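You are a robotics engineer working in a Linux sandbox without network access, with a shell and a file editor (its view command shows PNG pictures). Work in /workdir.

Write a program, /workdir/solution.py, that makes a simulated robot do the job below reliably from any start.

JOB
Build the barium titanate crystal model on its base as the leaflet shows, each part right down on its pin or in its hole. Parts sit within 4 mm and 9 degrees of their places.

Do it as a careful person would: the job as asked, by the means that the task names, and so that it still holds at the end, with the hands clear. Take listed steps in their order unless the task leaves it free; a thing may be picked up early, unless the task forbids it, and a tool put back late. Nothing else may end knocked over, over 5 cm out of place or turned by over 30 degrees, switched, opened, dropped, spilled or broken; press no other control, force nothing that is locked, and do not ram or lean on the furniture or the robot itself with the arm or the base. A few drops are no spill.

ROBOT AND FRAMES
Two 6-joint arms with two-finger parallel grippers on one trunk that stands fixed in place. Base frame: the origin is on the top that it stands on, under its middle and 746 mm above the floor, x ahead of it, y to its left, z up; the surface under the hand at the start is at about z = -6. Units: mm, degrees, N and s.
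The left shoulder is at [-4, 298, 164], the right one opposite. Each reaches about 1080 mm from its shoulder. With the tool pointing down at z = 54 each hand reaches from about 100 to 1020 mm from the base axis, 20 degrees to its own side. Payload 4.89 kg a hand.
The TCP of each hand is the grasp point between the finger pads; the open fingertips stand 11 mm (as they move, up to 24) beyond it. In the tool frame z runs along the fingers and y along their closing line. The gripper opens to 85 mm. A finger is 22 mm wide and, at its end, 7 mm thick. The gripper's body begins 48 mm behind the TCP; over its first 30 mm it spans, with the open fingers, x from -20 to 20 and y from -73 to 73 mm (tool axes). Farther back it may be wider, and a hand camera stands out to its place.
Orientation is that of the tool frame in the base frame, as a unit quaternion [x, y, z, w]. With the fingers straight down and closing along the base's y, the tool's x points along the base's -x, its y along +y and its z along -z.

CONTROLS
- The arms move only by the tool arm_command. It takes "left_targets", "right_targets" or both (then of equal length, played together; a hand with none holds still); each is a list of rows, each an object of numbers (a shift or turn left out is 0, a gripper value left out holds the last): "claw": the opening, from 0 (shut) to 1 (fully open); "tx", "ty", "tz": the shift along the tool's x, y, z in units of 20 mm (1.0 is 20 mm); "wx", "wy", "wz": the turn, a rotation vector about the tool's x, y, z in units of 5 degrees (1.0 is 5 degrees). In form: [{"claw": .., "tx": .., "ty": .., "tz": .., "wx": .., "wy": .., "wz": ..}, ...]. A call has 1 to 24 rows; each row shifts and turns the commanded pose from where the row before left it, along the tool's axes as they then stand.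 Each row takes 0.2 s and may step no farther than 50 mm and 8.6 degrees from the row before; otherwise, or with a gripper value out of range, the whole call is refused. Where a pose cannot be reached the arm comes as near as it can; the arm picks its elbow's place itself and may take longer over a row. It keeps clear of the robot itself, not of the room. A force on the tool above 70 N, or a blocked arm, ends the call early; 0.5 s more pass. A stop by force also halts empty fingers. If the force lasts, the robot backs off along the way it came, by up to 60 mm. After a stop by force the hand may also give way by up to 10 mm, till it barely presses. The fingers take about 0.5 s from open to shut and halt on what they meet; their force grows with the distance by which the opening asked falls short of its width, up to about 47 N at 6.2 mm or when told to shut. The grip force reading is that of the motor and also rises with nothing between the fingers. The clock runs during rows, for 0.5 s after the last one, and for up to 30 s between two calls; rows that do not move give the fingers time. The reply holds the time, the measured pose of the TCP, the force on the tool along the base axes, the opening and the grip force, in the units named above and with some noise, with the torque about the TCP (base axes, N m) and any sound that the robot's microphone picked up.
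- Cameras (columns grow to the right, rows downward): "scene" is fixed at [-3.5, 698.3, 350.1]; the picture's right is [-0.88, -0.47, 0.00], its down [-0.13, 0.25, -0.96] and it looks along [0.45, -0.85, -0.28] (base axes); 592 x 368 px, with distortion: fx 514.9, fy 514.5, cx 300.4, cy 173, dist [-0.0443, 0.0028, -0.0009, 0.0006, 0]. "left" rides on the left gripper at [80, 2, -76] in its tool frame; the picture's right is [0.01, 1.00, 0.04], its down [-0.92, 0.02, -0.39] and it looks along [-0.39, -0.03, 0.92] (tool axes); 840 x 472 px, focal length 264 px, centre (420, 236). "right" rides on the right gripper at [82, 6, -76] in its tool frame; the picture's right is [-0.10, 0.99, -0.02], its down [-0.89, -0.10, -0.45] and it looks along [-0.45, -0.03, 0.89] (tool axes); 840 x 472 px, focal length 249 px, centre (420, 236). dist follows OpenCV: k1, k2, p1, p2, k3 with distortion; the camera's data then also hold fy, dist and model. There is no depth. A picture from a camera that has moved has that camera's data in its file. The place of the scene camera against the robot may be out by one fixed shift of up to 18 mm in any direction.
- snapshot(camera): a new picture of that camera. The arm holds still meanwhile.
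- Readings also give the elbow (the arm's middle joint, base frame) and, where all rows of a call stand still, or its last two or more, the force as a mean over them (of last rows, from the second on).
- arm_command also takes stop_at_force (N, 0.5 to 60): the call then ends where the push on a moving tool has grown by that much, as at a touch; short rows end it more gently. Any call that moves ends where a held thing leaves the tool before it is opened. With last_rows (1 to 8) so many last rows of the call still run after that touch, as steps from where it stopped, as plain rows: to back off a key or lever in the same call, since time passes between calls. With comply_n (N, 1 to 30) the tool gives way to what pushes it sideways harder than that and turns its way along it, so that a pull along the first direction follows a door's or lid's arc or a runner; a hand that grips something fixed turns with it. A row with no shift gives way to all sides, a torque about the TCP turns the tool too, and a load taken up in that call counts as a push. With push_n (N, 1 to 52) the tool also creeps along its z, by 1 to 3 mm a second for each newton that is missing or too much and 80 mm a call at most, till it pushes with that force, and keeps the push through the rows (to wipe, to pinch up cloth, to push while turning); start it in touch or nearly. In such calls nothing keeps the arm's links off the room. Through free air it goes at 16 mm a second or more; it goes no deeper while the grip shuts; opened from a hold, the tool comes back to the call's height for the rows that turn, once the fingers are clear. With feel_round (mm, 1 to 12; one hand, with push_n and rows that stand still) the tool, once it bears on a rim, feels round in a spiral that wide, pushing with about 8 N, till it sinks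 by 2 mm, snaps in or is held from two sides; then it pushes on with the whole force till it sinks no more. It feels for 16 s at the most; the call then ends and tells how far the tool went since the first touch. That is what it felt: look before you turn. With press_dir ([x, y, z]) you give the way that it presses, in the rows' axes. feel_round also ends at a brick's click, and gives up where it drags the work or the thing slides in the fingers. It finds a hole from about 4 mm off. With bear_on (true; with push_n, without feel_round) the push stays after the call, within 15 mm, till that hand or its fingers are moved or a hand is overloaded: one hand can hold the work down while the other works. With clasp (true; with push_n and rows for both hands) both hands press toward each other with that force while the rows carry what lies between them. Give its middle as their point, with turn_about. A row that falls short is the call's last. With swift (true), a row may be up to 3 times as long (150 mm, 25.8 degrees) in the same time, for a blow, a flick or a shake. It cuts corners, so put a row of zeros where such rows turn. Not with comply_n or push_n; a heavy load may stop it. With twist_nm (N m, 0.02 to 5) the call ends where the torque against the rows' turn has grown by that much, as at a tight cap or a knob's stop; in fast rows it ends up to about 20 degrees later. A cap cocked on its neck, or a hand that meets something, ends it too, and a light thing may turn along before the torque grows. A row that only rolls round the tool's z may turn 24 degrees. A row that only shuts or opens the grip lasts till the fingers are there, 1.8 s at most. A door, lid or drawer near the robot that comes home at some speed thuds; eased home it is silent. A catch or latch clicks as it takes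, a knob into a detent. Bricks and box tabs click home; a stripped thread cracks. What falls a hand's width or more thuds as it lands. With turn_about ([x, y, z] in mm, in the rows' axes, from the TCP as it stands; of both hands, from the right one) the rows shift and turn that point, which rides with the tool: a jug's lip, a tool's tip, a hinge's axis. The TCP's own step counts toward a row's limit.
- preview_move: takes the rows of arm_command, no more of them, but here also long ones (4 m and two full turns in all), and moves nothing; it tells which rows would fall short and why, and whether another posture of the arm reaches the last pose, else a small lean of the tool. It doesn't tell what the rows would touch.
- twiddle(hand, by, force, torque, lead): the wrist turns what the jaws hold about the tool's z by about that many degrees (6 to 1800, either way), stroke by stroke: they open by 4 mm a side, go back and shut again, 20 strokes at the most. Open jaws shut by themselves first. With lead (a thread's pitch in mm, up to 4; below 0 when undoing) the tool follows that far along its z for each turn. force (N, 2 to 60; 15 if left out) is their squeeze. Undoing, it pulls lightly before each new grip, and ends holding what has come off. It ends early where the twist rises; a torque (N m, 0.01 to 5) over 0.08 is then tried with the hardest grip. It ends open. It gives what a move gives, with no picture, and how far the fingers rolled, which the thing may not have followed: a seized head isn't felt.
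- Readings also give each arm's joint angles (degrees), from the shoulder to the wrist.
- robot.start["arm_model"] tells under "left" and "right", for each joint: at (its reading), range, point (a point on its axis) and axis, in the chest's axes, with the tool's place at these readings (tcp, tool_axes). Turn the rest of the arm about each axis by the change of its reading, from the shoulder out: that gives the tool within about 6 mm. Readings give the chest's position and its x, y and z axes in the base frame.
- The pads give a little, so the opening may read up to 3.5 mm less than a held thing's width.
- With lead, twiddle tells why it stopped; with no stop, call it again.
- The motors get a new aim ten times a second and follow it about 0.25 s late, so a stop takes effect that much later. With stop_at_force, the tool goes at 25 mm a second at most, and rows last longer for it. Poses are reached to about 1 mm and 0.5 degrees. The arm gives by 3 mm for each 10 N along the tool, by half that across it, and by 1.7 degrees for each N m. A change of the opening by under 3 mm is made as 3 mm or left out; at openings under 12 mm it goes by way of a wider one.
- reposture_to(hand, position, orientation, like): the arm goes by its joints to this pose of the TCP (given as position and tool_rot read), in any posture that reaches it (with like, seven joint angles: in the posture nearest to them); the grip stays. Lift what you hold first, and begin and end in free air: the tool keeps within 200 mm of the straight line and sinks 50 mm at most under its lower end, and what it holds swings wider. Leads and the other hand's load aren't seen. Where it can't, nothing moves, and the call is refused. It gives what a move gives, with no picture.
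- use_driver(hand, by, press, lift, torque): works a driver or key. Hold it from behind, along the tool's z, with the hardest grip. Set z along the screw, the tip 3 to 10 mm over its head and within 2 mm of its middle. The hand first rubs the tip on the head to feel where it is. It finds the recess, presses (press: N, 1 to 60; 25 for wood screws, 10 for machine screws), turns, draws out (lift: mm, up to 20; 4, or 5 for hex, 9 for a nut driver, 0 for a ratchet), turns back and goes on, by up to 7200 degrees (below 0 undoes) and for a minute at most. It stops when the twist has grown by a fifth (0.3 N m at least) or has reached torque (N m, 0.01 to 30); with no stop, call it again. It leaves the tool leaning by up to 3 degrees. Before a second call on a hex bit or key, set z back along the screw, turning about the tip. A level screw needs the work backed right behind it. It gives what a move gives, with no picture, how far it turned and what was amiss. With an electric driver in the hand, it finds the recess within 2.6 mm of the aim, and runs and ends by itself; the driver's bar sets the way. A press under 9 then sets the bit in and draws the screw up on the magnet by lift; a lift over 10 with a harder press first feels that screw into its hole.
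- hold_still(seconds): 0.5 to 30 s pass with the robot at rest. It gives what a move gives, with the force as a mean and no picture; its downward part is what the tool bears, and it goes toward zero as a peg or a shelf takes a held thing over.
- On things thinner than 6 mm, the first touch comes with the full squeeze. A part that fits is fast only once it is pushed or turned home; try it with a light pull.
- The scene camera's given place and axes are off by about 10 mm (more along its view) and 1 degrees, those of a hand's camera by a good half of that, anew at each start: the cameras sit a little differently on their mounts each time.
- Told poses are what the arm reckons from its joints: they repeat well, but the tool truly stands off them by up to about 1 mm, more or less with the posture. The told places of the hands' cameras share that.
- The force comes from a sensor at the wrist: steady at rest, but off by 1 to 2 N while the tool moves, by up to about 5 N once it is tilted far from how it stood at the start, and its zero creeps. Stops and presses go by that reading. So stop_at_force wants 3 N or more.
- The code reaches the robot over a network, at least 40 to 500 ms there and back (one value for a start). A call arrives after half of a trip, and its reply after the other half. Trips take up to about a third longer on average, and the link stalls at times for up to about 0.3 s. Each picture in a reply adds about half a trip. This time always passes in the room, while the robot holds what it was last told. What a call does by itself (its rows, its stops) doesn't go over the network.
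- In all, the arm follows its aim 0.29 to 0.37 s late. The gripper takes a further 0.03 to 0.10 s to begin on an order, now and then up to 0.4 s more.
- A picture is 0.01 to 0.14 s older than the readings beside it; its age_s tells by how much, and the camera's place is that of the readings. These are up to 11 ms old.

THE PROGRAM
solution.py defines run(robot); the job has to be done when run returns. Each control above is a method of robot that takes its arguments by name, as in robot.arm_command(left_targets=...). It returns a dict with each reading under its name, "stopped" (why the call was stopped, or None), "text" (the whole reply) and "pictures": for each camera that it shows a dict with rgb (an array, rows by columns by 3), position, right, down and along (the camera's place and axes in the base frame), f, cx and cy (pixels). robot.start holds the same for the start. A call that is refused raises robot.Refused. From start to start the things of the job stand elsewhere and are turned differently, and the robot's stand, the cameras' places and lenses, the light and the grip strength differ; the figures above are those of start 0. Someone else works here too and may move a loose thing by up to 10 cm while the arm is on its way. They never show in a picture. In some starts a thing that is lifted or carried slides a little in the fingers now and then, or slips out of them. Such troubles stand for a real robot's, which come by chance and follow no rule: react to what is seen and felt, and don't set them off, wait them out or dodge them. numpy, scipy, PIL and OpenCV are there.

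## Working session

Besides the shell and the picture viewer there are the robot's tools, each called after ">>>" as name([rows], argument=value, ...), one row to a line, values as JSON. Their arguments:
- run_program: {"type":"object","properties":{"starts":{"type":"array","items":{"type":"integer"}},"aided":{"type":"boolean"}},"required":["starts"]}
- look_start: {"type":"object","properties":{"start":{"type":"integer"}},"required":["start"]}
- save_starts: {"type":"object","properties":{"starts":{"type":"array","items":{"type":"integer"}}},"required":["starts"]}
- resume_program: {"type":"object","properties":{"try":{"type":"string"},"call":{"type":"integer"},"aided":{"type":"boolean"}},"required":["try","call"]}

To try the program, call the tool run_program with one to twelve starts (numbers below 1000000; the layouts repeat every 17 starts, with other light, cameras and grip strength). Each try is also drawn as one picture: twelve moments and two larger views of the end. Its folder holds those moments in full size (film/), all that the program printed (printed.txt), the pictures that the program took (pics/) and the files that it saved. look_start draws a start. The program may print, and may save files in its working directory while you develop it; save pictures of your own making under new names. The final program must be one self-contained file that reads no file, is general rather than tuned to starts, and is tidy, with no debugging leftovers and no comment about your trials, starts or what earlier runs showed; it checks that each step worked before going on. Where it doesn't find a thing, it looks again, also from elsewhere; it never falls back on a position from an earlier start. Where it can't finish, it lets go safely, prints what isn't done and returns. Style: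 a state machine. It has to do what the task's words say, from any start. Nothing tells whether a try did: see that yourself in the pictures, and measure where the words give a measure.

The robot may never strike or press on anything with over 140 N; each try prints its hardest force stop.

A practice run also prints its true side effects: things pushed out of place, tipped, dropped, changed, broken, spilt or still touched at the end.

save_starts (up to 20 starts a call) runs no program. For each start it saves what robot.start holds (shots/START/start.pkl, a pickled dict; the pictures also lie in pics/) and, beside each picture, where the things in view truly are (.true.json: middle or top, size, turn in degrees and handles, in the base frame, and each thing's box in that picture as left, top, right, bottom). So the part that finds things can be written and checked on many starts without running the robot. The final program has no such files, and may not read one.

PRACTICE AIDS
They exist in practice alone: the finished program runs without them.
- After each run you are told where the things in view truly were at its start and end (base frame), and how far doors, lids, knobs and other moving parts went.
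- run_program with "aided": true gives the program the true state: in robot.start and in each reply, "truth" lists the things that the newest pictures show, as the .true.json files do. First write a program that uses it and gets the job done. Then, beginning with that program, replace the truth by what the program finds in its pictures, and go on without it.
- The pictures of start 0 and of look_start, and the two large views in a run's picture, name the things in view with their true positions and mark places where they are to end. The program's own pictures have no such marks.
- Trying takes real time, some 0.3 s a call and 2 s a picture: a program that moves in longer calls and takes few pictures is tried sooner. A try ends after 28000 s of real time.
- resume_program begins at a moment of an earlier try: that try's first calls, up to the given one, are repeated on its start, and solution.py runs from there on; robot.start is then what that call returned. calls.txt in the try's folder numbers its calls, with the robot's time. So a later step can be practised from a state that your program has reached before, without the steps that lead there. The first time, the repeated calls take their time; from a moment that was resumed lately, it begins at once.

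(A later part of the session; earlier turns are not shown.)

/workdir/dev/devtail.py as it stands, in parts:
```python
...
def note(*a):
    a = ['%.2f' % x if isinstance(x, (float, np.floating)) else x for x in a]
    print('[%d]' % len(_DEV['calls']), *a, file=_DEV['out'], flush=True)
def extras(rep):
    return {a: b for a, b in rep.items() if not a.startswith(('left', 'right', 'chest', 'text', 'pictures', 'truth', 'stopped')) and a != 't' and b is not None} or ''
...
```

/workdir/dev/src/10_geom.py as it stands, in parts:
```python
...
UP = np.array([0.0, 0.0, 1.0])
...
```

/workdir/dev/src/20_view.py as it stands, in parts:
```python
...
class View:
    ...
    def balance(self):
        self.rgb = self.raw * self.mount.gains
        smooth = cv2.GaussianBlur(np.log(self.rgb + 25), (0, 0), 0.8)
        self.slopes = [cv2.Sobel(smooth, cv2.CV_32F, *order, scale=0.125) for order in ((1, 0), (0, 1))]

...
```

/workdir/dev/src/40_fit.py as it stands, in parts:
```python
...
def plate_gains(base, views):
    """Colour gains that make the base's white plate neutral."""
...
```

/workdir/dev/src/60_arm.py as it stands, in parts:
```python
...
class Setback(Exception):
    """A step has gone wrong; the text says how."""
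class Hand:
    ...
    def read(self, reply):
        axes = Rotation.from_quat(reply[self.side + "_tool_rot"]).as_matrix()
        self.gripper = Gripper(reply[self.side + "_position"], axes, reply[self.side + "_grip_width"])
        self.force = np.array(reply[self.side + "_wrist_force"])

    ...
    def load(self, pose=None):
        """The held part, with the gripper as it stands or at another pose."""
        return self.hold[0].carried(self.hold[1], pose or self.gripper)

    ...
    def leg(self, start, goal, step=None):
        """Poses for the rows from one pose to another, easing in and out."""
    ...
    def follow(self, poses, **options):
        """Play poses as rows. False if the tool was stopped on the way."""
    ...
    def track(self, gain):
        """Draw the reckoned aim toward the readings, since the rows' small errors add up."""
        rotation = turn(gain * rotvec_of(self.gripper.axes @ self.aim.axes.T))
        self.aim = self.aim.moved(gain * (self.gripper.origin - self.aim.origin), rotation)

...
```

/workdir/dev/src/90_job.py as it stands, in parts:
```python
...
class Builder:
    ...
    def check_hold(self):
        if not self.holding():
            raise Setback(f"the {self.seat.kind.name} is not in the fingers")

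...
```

```bash
cd /workdir && cat dev/src/90_job.py dev/devtail.py dev/build.py
```

```text
# ---------------------------------------------------------------- the job

class State(Enum):
    PREPARE = auto()
    SURVEY = auto()
    APPROACH = auto()
    GRASP = auto()
    CARRY = auto()
    ALIGN = auto()
    INSERT = auto()
    RELEASE = auto()
    RECOVER = auto()
    INSPECT = auto()
    FINISH = auto()
    DONE = auto()


class Builder:
    """The state machine. Each state is a method that does its step, checks it and names the next state."""
    PATIENCE, TOUCH, STANDOFF = 8, 5.0, 20.0

    def __init__(self, robot):
        self.robot, self.scene = robot, Scene()
        self.rig = Rig(robot, self.scene)
        self.to_survey, self.setbacks = [], 0
        self.seat = self.hand = self.part = self.pose = None

    def run(self):
        state = State.PREPARE
        while state is not State.DONE:
            note("==", state.name, len(self.scene.placed), checkpoint(self, state))
            try:
                state = getattr(self, state.name.lower())()
            except (Setback, self.robot.Refused) as trouble:
                note("!!", trouble)
                print(f"{state.name.lower()}: {trouble}")
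                self.setbacks += 1
                if state is State.FINISH:
                    return
                state = State.RECOVER if self.setbacks <= self.PATIENCE else State.FINISH

    def prepare(self):
        """Find the base, the trays and the surroundings, and calibrate both cameras on the base."""
        rig, scene = self.rig, self.scene
        for hand in rig.hands:
            rig.drive(hand, hand.leg(hand.aim, hand.aim.moved((350 - hand.aim.origin[2]) * UP).opened(MAX_WIDTH)))
        for ahead, aside in ((340, -40), (460, -40), (340, 80), (400, -140)):
            for hand in rig.hands:
                post = Gripper([ahead, aside + 240 * hand.sign, 345], tool_axes(0, 8), MAX_WIDTH)
                rig.drive(hand, hand.leg(hand.aim, post))
            overviews = [rig.picture(hand) for hand in rig.hands]
            base, score = find_base(overviews, np.array([ahead, aside, 15.0]), 330, np.arange(0.9, 1.07, 0.04))
            if score > 0.6:
                break
        else:
            raise Setback("the base is not to be seen")
        for hand, overview in zip(rig.hands, overviews):
            self.lay_out(base, overviews)
            base = self.calibrate(hand, base, overview)
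        self.lay_out(base, overviews)
        self.to_survey = [tray.origin for tray in scene.trays]
        return State.SURVEY

    def lay_out(self, base, overviews):
        scene = self.scene
        scene.base, scene.room = base, find_room(overviews, base)
        beside = base.at(UP * (TRAY_HEIGHT - BASE_HEIGHT))
        scene.trays = [find_tray([view], beside + 290 * heading(side), 310, base.scale, [base]).thing
                       for side, view in zip((90, -90), overviews)]
        scene.unseen = [Box(tray.origin, tray.axes, [*(Tray.HALF + 5), 122]) for tray in scene.trays]
        note("layout", base.origin, base.scale, [tray.origin for tray in scene.trays])

    def calibrate(self, hand, base, overview):
        views = [overview]
        for yaw, pitch, out in ((-70, -15, 30), (-25, 25, 40), (20, -25, 10), (70, 10, 50),
                                (40, 20, 20), (0, -20, -20), (-45, 0, 0), (0, 10, -10)):
            place = base.origin + out * heading(hand.sign * yaw) + 150 * UP
            if self.rig.try_move(hand, Gripper(place, tool_axes(hand.sign * yaw, pitch), MAX_WIDTH)):
                views.append(self.rig.picture(hand))
            if len(views) > 4:
                found = calibrate(calibrate(base, views).thing, views)
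                note("calibrated", found.support, found.count, found.thing.origin, found.thing.scale, hand.mount.error)
                if found.support > 0.85 and found.count > 4:
                    hand.mount.gains = plate_gains(found.thing, views)
                    overview.balance()
                    return found.thing
        raise Setback(f"the {hand.side} camera can't be calibrated")

    def survey(self):
        """Look at a place from all sides and note the tray and the loose parts there."""
        scene, centre = self.scene, self.to_survey[-1]
        views = self.rig.look_around(centre, 35.0 * (self.setbacks % 3))
        if len(views) < 2:
            raise Setback("there is no place to look from")
        kept = [part for part in scene.loose if abs(part.centre - centre)[:2].max() > 165]
        scene.loose = kept + find_parts(views, centre, 175, scene.base, [scene.base, *scene.placed.values(), *kept])
        for index, tray in enumerate(scene.trays):
            if norm(tray.origin - centre) < 180:
                found = find_tray(views, tray.origin, 280, tray.scale, scene.things(tray))
                note("tray", found.thing.origin, found.support, found.count)
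                if found.support > 0.5:
                    scene.trays[index] = furnish(found.thing, views, scene.loose)
        scene.unseen = [box for box in scene.unseen if norm(box.origin - centre) > 50]
        note([(type(t).__name__, bearing(t.axes[:, 0])) for t in scene.trays], *(f"\n   {p.kind.name} {p.origin} {p.tilt:.1f}" for p in scene.loose[len(kept):]))
        self.to_survey.pop()
        return State.SURVEY if self.to_survey else State.APPROACH

    def approach(self):
        """Choose a part for the next seat, go over it and make sure that it is still there."""
        rig, scene = self.rig, self.scene
        self.seat = next((seat for seat in SEATS if seat not in scene.placed), None)
        if self.seat is None:
            return State.INSPECT
        parts = [part for part in scene.loose if part.kind is self.seat.kind and part.tilt < 12]
        for hand, part, pose in islice(grasps(rig, parts), 40):
            high = max(HOVER, scene.base.table + 175 - pose.origin[2])
            if rig.try_move(hand, pose.moved(high * UP), then=[pose]):
                break
        else:
            self.to_survey = [tray.origin for tray in scene.trays]
            raise Setback(f"no {self.seat.kind.name} is within reach")
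        for height in [high, HOVER] if high > HOVER + 30 else [high]:
            if height != high:
                rig.drive(hand, hand.leg(hand.aim, pose.moved(height * UP)))
            view = rig.picture(hand)
            found = seek(part, [view], scene.things(part), [2, 2, 0.3, 0.3, 0.3, 1], part.centre)
            note("sighted", part.kind.name, found.thing.centre - part.centre, found.support, found.count, tool_yaw(pose.axes), pose.axis, pose.width)
            if found.support < 0.4:
                self.to_survey = [np.r_[part.centre[:2], scene.trays[0].origin[2]]]
                raise Setback(f"the {part.kind.name} is no longer where it was")
            pose = pose.moved(found.thing.level(part.kind.grip_height) - part.level(part.kind.grip_height))
            scene.loose[scene.loose.index(part)] = part = found.thing
        self.hand, self.part, self.pose = hand, part, pose
        return State.GRASP

    def grasp(self):
        """Come down round the part, shut the fingers and draw it straight up."""
        hand, part, pose = self.hand, self.part, self.pose
        near = pose.moved(12 * UP)
        over = pose.moved((hand.aim.origin[2] - pose.origin[2] - 3) * UP)
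        if not hand.follow([over, *hand.leg(over, near, 20), *hand.leg(near, pose, 4)], stop_at_force=self.TOUCH):
            hand.rise(HOVER)
            self.to_survey = [np.r_[part.centre[:2], self.scene.trays[0].origin[2]]]
            raise Setback(f"the fingers met something beside the {part.kind.name}")
        hand.open_to(0)
        hand.take(part)
        self.scene.loose.remove(part)
        self.check_hold()
        hand.rise(28)
        self.check_hold()
        return State.CARRY

    def holding(self):
        hand = self.hand
        return bool(hand and hand.hold) and hand.gripper.width > 0.3 * hand.load().kind.grip_width

    def check_hold(self):
        if not self.holding():
            raise Setback(f"the {self.seat.kind.name} is not in the fingers")

    def carry(self):
        """Bring the part over its seat."""
        goal = self.scene.seated(self.seat)
        for pose in seatings(self.rig, self.hand, goal):
            if self.rig.try_move(self.hand, pose.moved((self.seat.entry + self.STANDOFF) * UP), then=[pose]):
                self.check_hold()
                return State.ALIGN
        raise Setback(f"there is no free way to the seat of the {goal.kind.name}")

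    def stereo(self, part, shunned=()):
        """Views of a part near the model from both hands, made to agree on where the base is."""
        scene = self.scene
        views = [self.rig.watch(self.hand, part, shunned), self.rig.picture(self.hand)]
        theirs, own = (fit_base(scene.base, view, [*scene.things(scene.base), part]) for view in views)
        note("base", own.thing.origin - scene.base.origin, own.support, own.count, theirs.thing.origin - scene.base.origin, theirs.support, theirs.count)
        if min(own.support, theirs.support) < 0.55:
            raise Setback("the base can't be made out")
        views[0].offset = own.thing.origin - theirs.thing.origin
        scene.move_base(own.thing)
        return views

    def see_load(self):
        """Measure how the part sits in the fingers. Gives the views."""
        hand, part = self.hand, self.hand.load()
        views = self.stereo(part)
        for doubt in ([1.5, 0.5, 1.5, 1, 2, 1], [5, 1, 8, 3, 12, 3]):
            found = seek(part, views, self.scene.things(), doubt, hand.gripper.at(10 * UP), hand.gripper.axes)
            note("load", (found.thing.origin - part.origin) @ hand.gripper.axes, rotvec_of(swing(part.axis, found.thing.axis)) @ hand.gripper.axes, found.support, found.count)
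            if found.support > 0.55:
                hand.take(found.thing)
                return views
        raise Setback(f"the {part.kind.name} can't be made out in the fingers")

    def true_seat(self, views):
        """The part as it is to enter its seat, by where the holes or tips that take it really are."""
        scene, goal = self.scene, self.scene.seated(self.seat)
        mouths = goal.feet() + self.seat.entry * goal.scale * UP
        shifts = np.zeros_like(mouths)
        for index, mouth in enumerate(mouths):
            for bearer in scene.placed.values():
                if norm(bearer.level(bearer.kind.length) - mouth) < 6:
                    found = seek(bearer, views, [*scene.things(bearer), self.hand.load()], [0.5, 0.5, 0.5, 1, 1, 0])
                    note("bearer", found.thing.level(bearer.kind.length) - mouth, found.thing.tilt, found.support, found.count)
                    if found.support > 0.5:
                        top = found.thing.centre if bearer.kind.drilled else found.thing.level(bearer.kind.length)
                        shifts[index, :2] = (top - mouth)[:2]
        arms = goal.feet() - goal.origin
        spin = np.degrees(np.cross(arms, shifts).sum(0) / max((arms ** 2).sum(), 1))
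        return goal.moved(shifts.mean(0), turn(spin))

    def align(self):
        """Set the part upright and right over its pin or hole."""
        hand = self.hand
        self.pose = seating_pose(hand, self.true_seat(self.see_load()))
        over = self.pose.moved((self.seat.entry + self.STANDOFF) * UP)
        if norm(over.origin - hand.aim.origin) > 6 or hand.load().tilt > 5:
            self.rig.drive(hand, hand.leg(hand.aim, over, 10))
            self.pose = seating_pose(hand, self.true_seat(self.see_load()))
        return State.INSERT

    def offset(self, part):
        """How far a part is from its seat: sideways and upward in mm, and its tilt in degrees."""
        away = part.centre - self.scene.seated(self.seat).centre
        note("offset", away, part.tilt)
        return norm(away[:2]), away[2], part.tilt

    def insert(self):
        """Lower the part gently until it bears, and see that it is right down."""
        hand = self.hand
        over, near, under = (self.pose.moved(height * UP) for height in (self.seat.entry + 12, self.seat.entry + 3, -1.5))
        hand.follow([*hand.leg(hand.aim, over, 10), near, *hand.leg(near, under, 2.2)], stop_at_force=self.TOUCH)
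        self.check_hold()
        note("depth", hand.gripper.origin - self.pose.origin)
        if hand.gripper.origin[2] - self.pose.origin[2] < 3:
            self.see_load()
            aside, high, tilt = self.offset(hand.load())
            if aside < 3 and abs(high) < 2.5 and tilt < (2 if self.seat.kind is FRAME else 7):
                return State.RELEASE
        raise Setback(f"the {self.seat.kind.name} did not go right down")

    def release(self):
        """Let go, draw the hand up and see that the part has stayed."""
        hand, scene = self.hand, self.scene
        hand.track(1.0)
        hand.hold = None
        hand.open_to(hand.gripper.width + LET_GO)
        scene.placed[self.seat] = scene.seated(self.seat)
        hand.rise(HOVER, 20)
        views = self.stereo(scene.placed[self.seat])
        part = scene.placed[self.seat]
        found = seek(part, views, scene.things(part), [1, 1, 2, 1.5, 1.5, 0.5], part.centre)
        note("stayed", found.support, found.count)
        aside, high, tilt = self.offset(found.thing)
        self.setbacks = 0
        return State.APPROACH

    def recover(self):
        """Get clear after a setback, and pick the job up again."""
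        hand = self.hand
        if self.scene.base is None:
            return State.PREPARE
        if self.holding():
            hand.rise(25)
            return State.CARRY
        if hand and hand.hold:
            self.to_survey = [np.r_[hand.gripper.origin[:2], self.scene.trays[0].origin[2]]]
            hand.hold = None
            hand.open_to(hand.gripper.width + LET_GO)
            hand.rise(HOVER)
        return State.SURVEY if self.to_survey else State.APPROACH

    def inspect(self):
        """Look the finished model over."""
        scene = self.scene
        views = self.rig.look_around(scene.base.at(40 * UP))
        for self.seat, part in scene.placed.items():
            found = seek(part, views, scene.things(part), [1, 1, 2, 1.5, 1.5, 0.5], part.centre)
            note("final", part.kind.name, found.support, found.count, self.offset(found.thing))
        return State.FINISH

    def finish(self):
        """Draw both hands clear and report."""
        for hand in self.rig.hands:
            self.rig.try_move(hand, Gripper([340, 300 * hand.sign - 40, 330], tool_axes(0), hand.aim.width))
        missing = [seat.kind.name for seat in SEATS if seat not in self.scene.placed]
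        print("Not fitted: " + ", ".join(missing) if missing else "The model is built.")
        return State.DONE


def run(robot):
    Builder(robot).run()


# ---- development only
import io, pickle, time, traceback, types
np.set_printoptions(precision=2, suppress=True, linewidth=200)
_DEV = dict(out=None, calls=[], states=[], t0=time.process_time())
def note(*a):
    a = ['%.2f' % x if isinstance(x, (float, np.floating)) else x for x in a]
    print('[%d]' % len(_DEV['calls']), *a, file=_DEV['out'], flush=True)
def extras(rep):
    return {a: b for a, b in rep.items() if not a.startswith(('left', 'right', 'chest', 'text', 'pictures', 'truth', 'stopped')) and a != 't' and b is not None} or ''
def _names():
    return {id(v): k for k, v in globals().items() if isinstance(v, (type, types.FunctionType, Kind)) and getattr(v, '__module__', None) == Kind.__module__}
def dumps(obj, robot=None):
    names = _names(); f = io.BytesIO(); p = pickle.Pickler(f, 2)
    p.persistent_id = lambda o: 'robot' if o is robot and o is not None else names.get(id(o)); p.dump(obj); return f.getvalue()
def loads(data, robot=None):
    u = pickle.Unpickler(io.BytesIO(data)); u.persistent_load = lambda n: robot if n == 'robot' else globals()[n]; return u.load()
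Gripper.__reduce_ex__ = lambda s, proto: (Gripper, (s.origin, s.axes, s.width))
def checkpoint(builder, state):
    _DEV['states'].append((len(_DEV['calls']), state.name, dumps(builder, builder.robot)))
    return '#%d cpu %.0f' % (len(_DEV['states']) - 1, time.process_time() - _DEV['t0'])
class Recorder:
    def __init__(s, robot): s._r = robot; s.start = robot.start; s.Refused = robot.Refused
    def __getattr__(s, name):
        def call(**k):
            rep = getattr(s._r, name)(**k)
            keep = dict(rep); keep['pictures'] = {c: {a: b for a, b in p.items() if a != 'rgb'} for c, p in (rep.get('pictures') or {}).items()}
            _DEV['calls'].append((name, k, keep)); return rep
        return call
_run = run
def run(robot):
    _DEV['out'] = open('out.txt', 'w'); t0 = time.time()
    try: _run(Recorder(robot))
    except Exception: note(traceback.format_exc()); print('CRASH', traceback.format_exc()[-300:])
    note('real', time.time() - t0)
    pickle.dump((_DEV['calls'], _DEV['states']), open('rec.pkl', 'wb'))
import glob,sys,re
s=''.join(open(f).read() for f in sorted(glob.glob('/workdir/dev/src/*.py')))
if 'final' in sys.argv: s=''.join(l for l in s.splitlines(True) if not l.strip().startswith('note('))
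else:
    s+=open('/workdir/dev/devtail.py').read()
    for f in sys.argv[1:]: s+=open(f).read()
open('/workdir/solution.py','w').write(s); compile(s,'solution.py','exec'); print(s.count('\n'),'lines')
```

```bash
cd /workdir && cat dev/fake.py dev/util.py dev/t12.py dev/v1.py dev/mont.py; ls runs/007_start5 | head; ls shots | head -30
```

```text
exec(open('dev/util.py').read())
import time
class Fake:
    class Refused(Exception): pass
    def __init__(s):
        s.h={'left':[np.array([340,200,345.]),tool_axes(0),85],'right':[np.array([340,-280,345.]),tool_axes(0),85]}; s.t=0; s.start=s.rep(); s.n=0
    def rep(s):
        r={'t':round(s.t,1),'stopped':None}
        for k,(p,R,w) in s.h.items(): r.update({k+'_position':p,k+'_tool_rot':Rotation.from_matrix(R).as_quat(),k+'_grip_width':w,k+'_wrist_force':[0,0,0]})
        return r
    def arm_command(s,**k):
        for side,h in s.h.items():
            for r in k.get(side+'_targets',[]):
                t=20*np.array([r[a] for a in('tx','ty','tz')]); w=5*np.array([r[a] for a in('wx','wy','wz')]); assert norm(t)<50 and norm(w)<8.6
                h[0]=h[0]+h[1]@t; h[1]=h[1]@turn(w); s.t+=.2
                if 'claw' in r: h[2]=r['claw']*85 or s.b.part.kind.grip_width*s.b.part.scale
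        s.t+=.8; s.n+=1; return s.rep()
ALL=loads(open('tmp/scenes.pkl','rb').read())
seek=lambda t,*a:Fit(t,1.,999); fit_base=seek; Rig.picture=lambda s,h:types.SimpleNamespace(); checkpoint=lambda *a:''
for s in (map(int,sys.argv[1:]) if sys.argv[1:] else S6):
    _DEV['out']=open(f'tmp/fake{s}.txt','w'); t0=time.time()
    r=Fake(); b=r.b=Builder(r); b.scene.__dict__.update(ALL[s].__dict__); sc=b.scene
    def prep():
        sc.unseen=[Box(t.origin,t.axes,[*(Tray.HALF+5),122]) for t in sc.trays]
        for t in sc.trays: print('views',len(b.rig.look_around(t.origin)),end=' ')
        sc.unseen=[]; return State.APPROACH
    b.prepare=prep; b.survey=lambda:State.FINISH
    b.run(); print(s,'sim %.0f calls %d cpu %.0f'%(r.t,r.n,time.time()-t0))
import pickle,sys,json,glob,os
for f in sorted(glob.glob('/workdir/dev/src/*.py')): exec(compile(open(f).read(),f,'exec'))
exec(open('/workdir/dev/devtail.py').read())
def loadpic(path,mount):
    p=json.load(open(path.replace('.png','.json'))); p['rgb']=cv2.imread(path)[...,::-1].copy(); return View(p,mount)
def mounts0():
    o=pickle.load(open('/workdir/tmp/cal0.pkl','rb')); M={}
    for s in o: M[s]=Mount(); M[s].set(o[s][1][:len(M[s].error)])
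    return M
def side_rect(v,p,z0,z1,w=22,sc=8,k=1.0):
    d=np.array(p,float)-v.eye; d[2]=0; t=np.cross(unit(d),UP)
    us=np.arange(-w,w,1/sc); zs=np.arange(z1,z0,-1/sc)
    P=np.array(p)+k*(us[None,:,None]*t+zs[:,None,None]*UP)
    im=cv2.remap(v.rgb,v.project(P).astype(np.float32),None,cv2.INTER_CUBIC).clip(0,255).astype(np.uint8)
    for z in range(int(np.ceil(z0)),int(z1)+1):
        y=int(round((z1-z)*sc)); cv2.line(im,(0,y),(14 if z%5==0 else 5,y),(255,255,0),1)
        if z%5==0: cv2.putText(im,str(z),(16,y+4),0,.4,(255,255,0),1); im[min(y,len(im)-1),::8]=(255,255,0)
    for u in range(-w,w+1):
        x=int(round((u+w)*sc)); cv2.line(im,(x,0),(x,14 if u%5==0 else 5),(255,255,0),1)
        if u%5==0: im[::8,min(x,im.shape[1]-1)]=(255,255,0) if u else (255,0,255)
    return im
def top_rect(v,c,w,sc=4,grid=10):
    us=np.arange(-w,w,1/sc); P=np.array(c,float)-us[:,None,None]*np.array([1,0,0])-us[None,:,None]*np.array([0,1,0])
    im=cv2.remap(v.rgb,v.project(P).astype(np.float32),None,cv2.INTER_CUBIC).clip(0,255).astype(np.uint8)
    for u in range(-(w//grid)*grid,w,grid):
        x=int(round((u+w)*sc)); im[::6,x]=(255,255,0); im[x,::6]=(255,255,0)
        if u%(2*grid)==0: cv2.putText(im,str(int(c[1]-u)),(x-12,10),0,.35,(255,0,255),1); cv2.putText(im,str(int(c[0]-u)),(0,x+3),0,.35,(255,0,255),1)
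    return im
def save(ims,path='tmp/a.png',nc=99):
    rows=[ims[i:i+nc] for i in range(0,len(ims),nc)]; R=[]
    for r in rows:
        h=max(i.shape[0] for i in r); R.append(np.hstack([np.pad(i,((0,h-i.shape[0]),(0,2),(0,0))) for i in r]))
    w=max(r.shape[1] for r in R)
    cv2.imwrite(path,np.vstack([np.pad(r,((0,2),(0,w-r.shape[1]),(0,0))) for r in R])[...,::-1].astype(np.uint8))
S6=(1,3,4,5,6,8,9,10,11,13,15,16)
def data6(s):
    L=pickle.load(open(f'/workdir/runs/006_start{s}/log.pkl','rb')); C=pickle.load(open('/workdir/tmp/cal6.pkl','rb'))[s]
    M={}
    for side in C: M[side]=Mount(); M[side].set(C[side][0]); M[side].gains=C[side][1]
    def V(tag,side=None): return [View(l['pic'],M[l['side']],[Gripper(*h) for h in l['hands'].values()]) for l in L if l['tag']==tag and side in (None,l['side'])]
    T={}
    for l in L:
        for t in l['truth']: T[(t['name'],tuple(t['centre']))]=t
    return V,Base(*C['right'][2:]),list(T.values())
def draw(v,things,solids=(),sc=1,crop=None,col=(255,255,0)):
    im=cv2.resize(v.rgb,None,fx=sc,fy=sc,interpolation=cv2.INTER_CUBIC).clip(0,255).astype(np.uint8)
    for t in things:
        for o in t.outlines(v.eye):
            px=v.project(o.points[v.sees(o.points,[t,*solids])])
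            for u,w in np.round((px+.5)*sc-.5).astype(int): im[w,u]=col
    if crop is not None:
        c=(v.project(np.array(crop[0],float))*sc).astype(int); w,h=crop[1:]
        im=np.pad(im,((h,h),(w,w),(0,0))); c=np.clip(c,0,[im.shape[1]-2*w,im.shape[0]-2*h]); im=im[c[1]:c[1]+2*h,c[0]:c[0]+2*w]
    return im

class Replay:
    class Refused(Exception): pass
    def __init__(s,folder):
        s.folder=folder; s.calls,s.states=pickle.load(open(folder+'/rec.pkl','rb')); s.i=0
        fs=sorted((f for f in glob.glob(folder+'/pics/*.png') if not os.path.basename(f).startswith('000_')),key=lambda f:int(os.path.basename(f).split('_')[0]))
        idx=[i for i,c in enumerate(s.calls) if c[0]=='snapshot']; s.files=dict(zip(idx,fs[-len(idx):]))
    def reply(s,i):
        rep=dict(s.calls[i][2])
        if i in s.files: rep['pictures']={c:dict(p,rgb=cv2.imread(s.files[i])[...,::-1]) for c,p in rep['pictures'].items()}
        return rep
    def state(s,n):
        s.i=s.states[n][0]; return loads(s.states[n][2],s)
    def views(s,n):
        """the views taken during state n"""
        b=s.state(min(n+1,len(s.states)-1)); out=[]
        for i in range(s.states[n][0],s.states[n+1][0] if n+1<len(s.states) else len(s.calls)):
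            if i in s.files:
                j=max(j for j in range(i) if s.calls[j][0]=='arm_command')
                for h in b.rig.hands: h.read(s.calls[j][2])
                (c,p),=s.reply(i)['pictures'].items(); h=b.rig.hands[c=='right']
                out.append(View(p,h.mount,[h.gripper for h in b.rig.hands])); out[-1].side=c
        return out
    def __getattr__(s,name):
        if name.startswith('_'): raise AttributeError(name)
        def call(**k):
            assert s.calls[s.i][0]==name,('diverged',s.i,name); s.i+=1; return s.reply(s.i-1)
        return call
def stereo_of(R,n):
    """registered last two views of state n, and the builder after it"""
    vs=R.views(n)[-2:]; b=R.state(n+1); p=b.hand.load() if b.hand.hold else b.scene.placed[b.seat]
    vs.sort(key=lambda v:v.side==b.hand.side)
    th=fit_base(b.scene.base,vs[0],[*b.scene.things(b.scene.base),p]); vs[0].offset=b.scene.base.origin-th.thing.origin
    return vs,b,p
exec(open('dev/util.py').read())
import time
TR=pickle.load(open('tmp/tray7.pkl','rb')); ALL={}
for s in (map(int,sys.argv[1:]) if sys.argv[1:] else S6):
    V,b,T=data6(s); k=b.scale; sc=Scene(); sc.base=b; LOG=[]; note=lambda *a:LOG.append(a); sc.room=find_room(V('home'),b); print(s,[np.round(x,2) if not isinstance(x,str) else x for a in LOG for x in a])
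    for side in ('left','right'):
        LOG=[]
        t0=time.time(); vs=V('tray',side)+V('home',side); o,a,ball=TR[s,side]
        parts=find_parts(vs,o,175,b,sc.things()); sc.loose+=parts
        f=find_tray(vs,o,280,k,sc.things()); tr=furnish(f.thing,vs,parts); sc.trays.append(tr)
        print('  ',side,type(tr).__name__,ball==(type(tr) is BallTray) and tr.axes[:,0]@a[:,0]>.99,'%.2f'%f.support,''.join(p.kind.name[0] for p in parts),'tilt %.0f'%max(p.tilt for p in parts),'%.0fs'%(time.time()-t0),' '.join('%s%.2f'%(a[0][0],a[-2]) for a in LOG if a[-2]>.3))
    ALL[s]=sc
open('tmp/scenes.pkl','wb').write(dumps(ALL))
exec(open('dev/util.py').read())
# overlay of the load: v1.py folder scale w h states...
R=Replay(sys.argv[1]); sc=float(sys.argv[2]); w,h=int(sys.argv[3]),int(sys.argv[4]); ims=[]
for n in map(int,sys.argv[5:]):
    vs=R.views(n)[-2:]; b=R.state(n+1); p=b.hand.load() if b.hand.hold else b.scene.placed[b.seat]
    for v in vs: ims.append(draw(v,[p,b.scene.base],b.scene.things()+[p],sc=sc*norm(v.eye-p.centre)/120,crop=(p.centre,w,h)))
save(ims,nc=max(1,850//w))
import sys, cv2, numpy as np
# usage: mont.py out ncols scale rot files...
out,nc,sc,rot=sys.argv[1],int(sys.argv[2]),float(sys.argv[3]),int(sys.argv[4])
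ims=[]
for f in sys.argv[5:]:
    crop=None
    if ':' in f: f,c=f.split(':'); crop=[int(x) for x in c.split(',')]
    im=cv2.imread(f)
    if crop: im=im[crop[1]:crop[3],crop[0]:crop[2]]
    if rot: im=im[::-1,::-1]
    im=cv2.resize(im,None,fx=sc,fy=sc,interpolation=cv2.INTER_CUBIC if sc>1 else cv2.INTER_AREA)
    cv2.putText(im,f.split('/')[-1],(5,18),0,0.6,(0,255,255),1)
    ims.append(im)
h=max(i.shape[0] for i in ims); w=max(i.shape[1] for i in ims)
ims=[np.pad(i,((0,h-i.shape[0]),(0,w-i.shape[1]),(0,0))) for i in ims]
while len(ims)%nc: ims.append(np.zeros_like(ims[0]))
cv2.imwrite(out,np.vstack([np.hstack(ims[i:i+nc]) for i in range(0,len(ims),nc)]))
calls.txt
film
film.png
out.txt
pics
printed.txt
rec.pkl
solution.py
0
1
10
11
12
13
14
15
16
17
1700
18
2
3
34
4
5
6
7
8
9
```

View /workdir/start0/pics/000_scene.png

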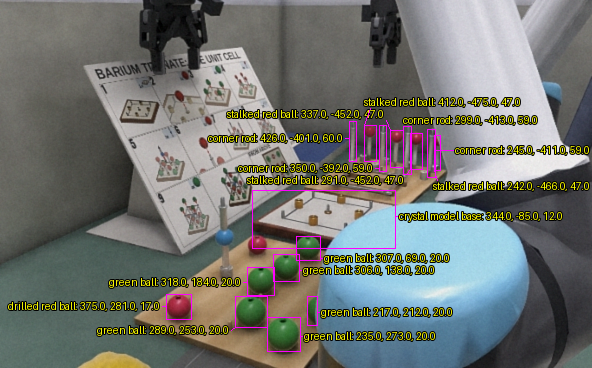

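```bash
cd /workdir && (nohup python dev/t12.py > tmp/t12.log 2>&1 &) ; sed -n 1,60p runs/007_start0/out.txt | cut -c1-220 | tail -5; grep -n "depth\|!!\|offset" runs/007_start0/out.txt | head -40
```

```text
[33] left 8 t 76.90 [460.15 109.83 171.41] err [ 0.15 -0.03  0.39] [ 0.   -0.07 -0.07] F [0.  0.  0.8] w 85.00 None 
[35] left 8 t 80.50 [296.35  56.7  177.79] err [-0.25  0.2  -0.39] [ 0.12 -0.49 -0.23] F [0.3 0.1 0.3] w 85.00 None 
[37] left 8 t 84.00 [296.35 286.52 177.79] err [-0.45 -0.22 -0.89] [ 0.   -0.03 -0.23] F [ 0.3 -0.1  0.7] w 85.00 None 
[39] left 8 t 87.60 [460.15 233.39 171.41] err [ 0.65  0.01 -0.41] [ 0.08  0.14 -0.04] F [ 0.  -0.5  0.1] w 85.00 None 
[40] shaft blue centre ball [382.42 172.07  63.73] 0.69 270
91:[52] depth [ 0.67  0.16 -0.7 ]
94:[54] offset [-0.86  0.06  0.02] 2.05
100:[58] offset [-0.25  0.2  -0.87] 1.67
117:[69] depth [-0.3   0.03 -0.13]
120:[71] offset [-0.63 -0.12 -0.57] 3.66
126:[75] offset [ 0.61  0.4  -0.29] 2.98
145:[88] depth [-0.14 -0.27 12.36]
146:[88] !! the green ball did not go right down
156:[93] depth [ 0.42  0.29 -0.64]
159:[95] offset [-1.38  0.07  0.35] 1.64
165:[99] offset [0.13 0.6  0.7 ] 0.94
183:[111] depth [ 0.2  -0.09  0.24]
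186:[113] offset [-0.75  0.22  0.38] 2.71
192:[117] offset [ 0.05  0.08 -1.06] 2.45
210:[129] depth [ 0.4   0.14 12.08]
211:[129] !! the green ball did not go right down
215:[130] !! there is no free way to the seat of the green ball
219:[131] !! there is no free way to the seat of the green ball
223:[132] !! there is no free way to the seat of the green ball
227:[133] !! there is no free way to the seat of the green ball
231:[134] !! there is no free way to the seat of the green ball
235:[135] !! there is no free way to the seat of the green ball
239:[136] !! there is no free way to the seat of the green ball
243:[137] !! there is no free way to the seat of the green ball
```

```bash
cd /workdir && awk '/== APPROACH 1 /,/== APPROACH 2 /' runs/007_start5/out.txt | cut -c1-200; awk '/== APPROACH 11 /,/== APPROACH 12 /' runs/007_start5/out.txt | cut -c1-200
```

```text
[59] == APPROACH 1 #9 cpu 16
[60] right 6 t 107.50 [ 322.93 -194.41  173.57] err [-0.33 -0.09 -0.37] [ 0.23 -0.34 -0.11] F [-0.5  0.4  0.2] w 52.40 None 
[61] sighted green ball [ 0.02 -0.23 -0.92] 0.83 64 0.00 [ 0.  0. -1.] 52.12
[62] right 4 t 109.50 [ 322.95 -194.64   91.1 ] err [-0.35  0.54 -0.2 ] [ 0.    0.   -0.11] F [0.  0.3 0.1] w 52.40 None 
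[63] sighted green ball [ 0.66  0.1  -0.64] 0.78 64 0.00 [ 0.  0. -1.] 52.12
[63] == GRASP 1 #10 cpu 16
[64] right 12 t 113.60 [ 323.61 -194.54   35.46] err [0.09 0.34 0.04] [ 0.    0.11 -0.11] F [ 0.3 -0.2  0. ] w 52.40 None 
[65] right 2 t 115.70 [ 323.64 -194.44   35.47] err [0.06 0.24 0.23] [ 0.   -0.03  0.26] F [-0.5 -0.1  0.3] w 35.20 None 
[66] right 5 t 117.70 [ 323.66 -194.37   63.54] err [-0.16  0.07 -0.74] [ 0.   -0.02  0.18] F [ 0.1  0.6 -0.2] w 35.20 None 
[66] == CARRY 1 #11 cpu 16
[67] left 9 t 120.50 [320.46 201.45 220.  ] err [-0.16 -0.15  0.6 ] [-0.11 -0.23 -0.34] F [0.9 0.3 0.5] w 20.50 None 
[68] right 13 t 123.90 [352.78  33.95  82.59] err [-0.38 -0.25 -0.29] [ 0.12  0.31 -0.11] F [-0.6 -0.4  0.1] w 35.20 None 
[68] == ALIGN 1 #12 cpu 16
[69] left 7 t 126.60 [463.23 228.23 131.13] err [0.57 0.87 0.27] [-0.17 -0.02 -0.06] F [-0.8  1.3  0.3] w 20.50 None 
[71] base [-0.17  0.04  0.19] 1.00 175 [-0.68  0.02  0.54] 1.00 160
[71] load [ 1.71  0.3  -1.42] [-1.22  3.29  0.05] 0.69 77
[71] == INSERT 1 #13 cpu 17
[72] right 15 t 131.30 [352.71  34.33  45.4 ] err [-0.31 -0.43  1.6 ] [ 0.08  0.16 -0.03] F [-1.  -0.9  3.5] w 35.20 None 
[72] depth [-0.31 -0.43  0.1 ]
[74] base [ 0.1  -0.1   0.02] 0.98 142 [-0.35  0.13  0.46] 1.00 119
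[74] load [ 0.99  0.71 -0.72] [-1.22 -0.33  0.06] 0.79 76
[74] offset [-1.57  0.03  0.75] 1.32
[74] == RELEASE 1 #14 cpu 18
[75] right 2 t 133.80 [352.4  33.9  47. ] err [-0.1  0.  -1. ] [-0. -0.  0.] F [-0.3  0.2  0. ] w 50.80 None 
[76] right 5 t 135.60 [352.37  33.9  101.7 ] err [ 0.03 -0.1  -1.  ] [-0. -0.  0.] F [-0.2  0.3 -0.2] w 50.80 None 
[78] base [-0.1  -0.1   0.07] 0.99 176 [-0.53  0.06  0.32] 1.00 156
[78] stayed 0.67 128
[78] offset [ 0.05 -0.   -0.38] 2.46
[78] == APPROACH 2 #15 cpu 19
[233] == APPROACH 11 #69 cpu 43
[234] left 12 t 419.60 [323.93 283.62 173.92] err [-0.33 -0.12  0.08] [-0.11 -0.   -0.11] F [ 0.1 -0.1  0.9] w 28.80 None 
[235] sighted corner rod [ 0.17  0.43 -0.21] 0.59 107 0.00 [ 0.  0. -1.] 29.04
[235] == GRASP 11 #70 cpu 44
[236] left 12 t 424.10 [323.74 283.97 110.36] err [-0.34  0.13  0.04] [-0.    0.11 -0.11] F [-0.1  0.1  0.8] w 28.80 None 
[237] left 2 t 425.50 [323.64 284.01 110.38] err [-0.24  0.09  0.12] [0.   0.08 0.49] F [-0.6  0.2  1.5] w 12.30 None 
[238] left 5 t 427.30 [323.57 284.04 138.41] err [-0.37  0.26 -0.01] [0.   0.06 0.34] F [0.4 0.2 0. ] w 12.30 None 
[238] == CARRY 11 #71 cpu 44
[239] right 6 t 429.40 [ 389.4 -143.6  220. ] err [ 0.6 -0.3 -0.3] [0.23 0.11 0.34] F [0.  0.  1.6] w 46.00 None 
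[240] left 14 t 433.10 [352.01  33.95 173.2 ] err [-0.21 -0.25 -0.6 ] [ 0.16  0.12 -0.12] F [-0.7  0.5  0.4] w 12.30 None 
[240] == ALIGN 11 #72 cpu 44
[241] right 7 t 435.90 [ 396.5  -108.34  105.63] err [ 0.2  -0.16 -0.43] [0.01 0.04 0.02] F [-1.2 -0.4  1. ] w 20.00 None 
[243] base [-0.5   0.28 -0.85] 0.95 140 [ 0.16  0.05 -0.05] 0.98 134
[243] load [ 0.54 -0.46  1.91] [0.45 0.86 0.  ] 0.76 191
[243] bearer [0.29 0.23 0.33] 1.22 0.67 102
[243] == INSERT 11 #73 cpu 45
[244] left 15 t 440.60 [350.77  34.58 137.75] err [ 0.43 -0.18 -0.45] [0.05 0.06 0.11] F [0.1 0.1 2.6] w 12.30 None 
[244] depth [ 0.43 -0.18 -1.95]
[246] base [ 0.17 -0.19 -0.22] 0.98 124 [ 0.64 -0.14  0.78] 0.99 131
[246] load [ 0.03 -0.29 -1.81] [ 0.07 -0.01 -0.  ] 0.77 174
[246] offset [0.59 0.35 0.07] 0.06
[246] == RELEASE 11 #74 cpu 46
[247] left 2 t 443.60 [351.2  34.4 137.3] err [0. 0. 0.] [-0. -0. -0.] F [0.3 0.  1.6] w 28.80 None 
[248] left 5 t 445.40 [351.2  34.4 192.3] err [-0.4  0.  -0.1] [ 0.   -0.11 -0.  ] F [ 0.2 -0.3  0.3] w 28.80 None 
[250] base [-0.27  0.17  0.08] 0.98 134 [0.48 0.04 1.01] 0.98 132
[250] stayed 0.74 220
[250] offset [ 0.63  0.36 -0.25] 0.17
[250] == APPROACH 12 #75 cpu 47
```

```bash
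cd /workdir && pgrep -af t12; cat tmp/t12.log | cut -c1-200 | tail -30
```

```text
4 ['leaflet', np.float32(0.8), array([505.12, -80.59,  -1.23]), np.float64(-6.0), array([-284.,  164.]), 'wall', np.float32(0.02), np.float64(644.0), np.int64(81), 'wall', np.float32(0.03), np.float64
   left BallTray True 0.84 ggggggggddb tilt 2 5s s0.77
   right RodTray True 0.95 sssscccc tilt 2 6s s0.72 s0.53 s0.56 f0.84 r0.71 r0.61 r0.72 r0.71
5 ['leaflet', np.float32(0.8), array([478.49,  39.78,  -1.26]), np.float64(4.0), array([-300.,  176.]), 'wall', np.float32(0.01), np.float64(638.0), np.int64(95), 'wall', np.float32(0.03), np.float64(
   left RodTray True 0.85 ssssscccc tilt 2 5s s0.56 s0.40 s0.59 s0.74 f0.91 r0.76 r0.62 r0.65 r0.67
   right BallTray True 0.94 ggggggggddb tilt 3 3s s0.72
6 ['leaflet', np.float32(0.82), array([522.31, -43.22,  -7.68]), np.float64(0.0), array([-300.,  176.]), 'wall', np.float32(0.02), np.float64(656.0), np.int64(89), 'wall', np.float32(0.03), np.float64
   left RodTray True 0.55 ssssscccc tilt 1 6s s0.53 s0.47 s0.63 s0.58 f0.93 r0.65 r0.59 r0.71 r0.63
   right BallTray True 0.83 ggggggggddb tilt 4 5s s0.74
8 ['leaflet', np.float32(0.83), array([ 490.68, -128.36,   -6.  ]), np.float64(0.0), array([-252.,  192.]), 'wall', np.float32(0.02), np.float64(660.0), np.int64(87), 'wall', np.float32(0.02), np.floa
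   left BallTray True 0.94 ggggggggddb tilt 2 4s s0.72 r0.32
   right RodTray True 0.79 sssscc tilt 2 8s s0.46 s0.67 s0.68 f0.86 r0.45 r0.57 r0.68 r0.37
9 ['leaflet', np.float32(0.78), array([ 492.98, -112.5 ,   -3.28]), np.float64(-2.0), array([-300.,  168.]), 'wall', np.float32(0.02), np.float64(644.0), np.int64(84), 'wall', np.float32(0.02), np.flo
   left BallTray True 0.97 ggggggggddb tilt 2 4s s0.70
   right RodTray True 0.93 ssssscccc tilt 3 5s s0.53 s0.47 s0.74 s0.53 f0.89 r0.73 r0.71 r0.69 r0.70
10 ['leaflet', np.float32(0.83), array([521.07,  -5.57,  -3.63]), np.float64(-6.0), array([-300.,  172.]), 'wall', np.float32(0.01), np.float64(630.0), np.int64(83), 'wall', np.float32(0.02), np.float
   left RodTray True 0.97 ssssscccc tilt 3 5s s0.56 s0.45 s0.72 s0.74 f0.86 r0.70 r0.62 r0.63 r0.65
   right BallTray True 0.88 ggggggggddb tilt 2 3s s0.77
11 ['leaflet', np.float32(0.76), array([541.35,  11.94,  -8.81]), np.float64(6.0), array([-280.,  160.]), 'wall', np.float32(0.02), np.float64(648.0), np.int64(93), 'wall', np.float32(0.03), np.float6
   left RodTray True 0.70 ssssscccc tilt 1 5s s0.66 s0.67 s0.54 s0.52 f0.91 r0.78 r0.70 r0.76 r0.64
   right BallTray True 0.82 ggggggggddb tilt 2 4s s0.77
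13 ['leaflet', np.float32(0.79), array([527.69, 100.51,  -5.57]), np.float64(4.0), array([-296.,  168.]), 'wall', np.float32(0.02), np.float64(670.0), np.int64(92), 'wall', np.float32(0.03), np.float6
   left BallTray True 0.96 ggggggggddb tilt 3 5s s0.68
   right RodTray True 0.85 ssssscccc tilt 3 6s s0.49 s0.71 s0.62 s0.68 f0.88 r0.81 r0.64 r0.60 r0.80
15 ['leaflet', np.float32(0.86), array([480.  , -13.96, -10.3 ]), np.float64(-6.0), array([-300.,  180.]), 'wall', np.float32(0.02), np.float64(658.0), np.int64(85), 'wall', np.float32(0.02), np.float
   left RodTray True 0.85 sssscccc tilt 1 6s s0.52 s0.62 s0.64 f0.91 r0.68 r0.53 r0.67 r0.64
   right BallTray True 0.90 ggggggggddb tilt 4 4s s0.71
16 ['leaflet', np.float32(0.86), array([499.98, -63.07,  -5.65]), np.float64(-6.0), array([-276.,  172.]), 'wall', np.float32(0.02), np.float64(650.0), np.int64(85), 'wall', np.float32(0.02), np.float
   left BallTray True 0.99 ggggggggddb tilt 2 5s s0.71
   right RodTray True 0.97 ssssscccc tilt 3 8s s0.61 s0.45 s0.51 s0.62 f0.96 r0.71 r0.61 r0.63 r0.66
```

```bash
cd /workdir && python - <<'E'
import re
p='dev/src/90_job.py'; s=open(p).read()
s=s.replace("""            raise Setback("the base is not to be seen")
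        for hand, overview in zip(rig.hands, overviews):
""","""            raise Setback("the base is not to be seen")
        for overview in overviews:
            overview.mount.gains = plate_gains(base, [overview])
            overview.balance()
        for hand, overview in zip(rig.hands, overviews):
""")
s=s.replace("            if found.support > 0.55:\n                hand.take","            if found.support > 0.47:\n                hand.take")
s=s.replace("""near, *hand.leg(near, under, 2.2)], stop_at_force=self.TOUCH)
        self.check_hold()
""","""near, *hand.leg(near, under, 2.2)], stop_at_force=self.PUSH)
        note("depth0", hand.gripper.origin - self.pose.origin)
        if 3 < hand.gripper.origin[2] - self.pose.origin[2] < self.seat.entry + 4:
            hand.follow([hand.aim] * 2, push_n=self.PUSH, feel_round=3, press_dir=(-UP @ hand.aim.axes).tolist())
            hand.track(1.0)
        self.check_hold()
""")
s=s.replace("PATIENCE, TOUCH, STANDOFF = 8, 5.0, 20.0","PATIENCE, TOUCH, PUSH, STANDOFF = 4, 5.0, 9.0, 20.0")
open(p,'w').write(s)
p='dev/devtail.py'; s=open(p).read()
s=s.replace("def extras(rep):\n","def extras(rep):\n    if 'felt' in rep.get('text','') or 'touch' in rep.get('text','') or 'sound' in rep.get('text','').lower(): return repr(rep['text'])\n")
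open(p,'w').write(s)
E
python dev/build.py; python - <<'E'
import pickle
c,s=pickle.load(open('/workdir/runs/007_start0/rec.pkl','rb'))
print(c[87][2]['text']); print(c[87][2].keys())
E
```

```text
1753 lines
t: 190.2
left_position: [402.0, -143.9, 54.1]
left_tool_rot: [-0.003, 1.0, -0.006, 0.015]
left_wrist_force: [0.1, -0.4, 0.4]
left_moment: [0.05, 0.02, 0.0]
left_grip_width: 34.5
left_grip_force: 46.5
left_joint angles: [47.3, 31.7, 0.0, 94.6, 128.0, 90.8, 47.6]
left_elbow: [206.0, 250.8, 525.9]
right_position: [512.4, -339.9, 125.4]
right_tool_rot: [-0.046, 0.953, 0.234, -0.187]
right_wrist_force: [0.1, 0.4, 0.1]
right_moment: [0.0, 0.0, 0.0]
right_grip_width: 20.5
right_grip_force: 0.0
right_joint angles: [-16.7, 14.3, 0.0, 106.6, 90.3, 72.5, -27.1]
right_elbow: [161.8, -443.1, 576.0]
left joints allow a turn about the tool's z of: [220.0, -120.0]
chest position: [0.0, -0.0, 164.2]
chest axes: [[1.0, 0.0, 0.0], [0.0, 1.0, 0.0], [0.0, 0.0, 1.0]]
stopped in row 11 (left hand): the force on the tool changed by as much as was asked; the commanded pose now lies on the row's line, as far along as the tool got
dict_keys(['stopped', 'text', 't', 'left_position', 'left_tool_rot', 'left_wrist_force', 'left_moment', 'left_grip_width', 'left_grip_force', 'left_joint angles', 'left_elbow', 'right_position', 'right_tool_rot', 'right_wrist_force', 'right_moment', 'right_grip_width', 'right_grip_force', 'right_joint angles', 'right_elbow', "left joints allow a turn about the tool's z of", 'chest position', 'chest axes', 'stopped in row 11 (left hand)', 'pictures'])
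```

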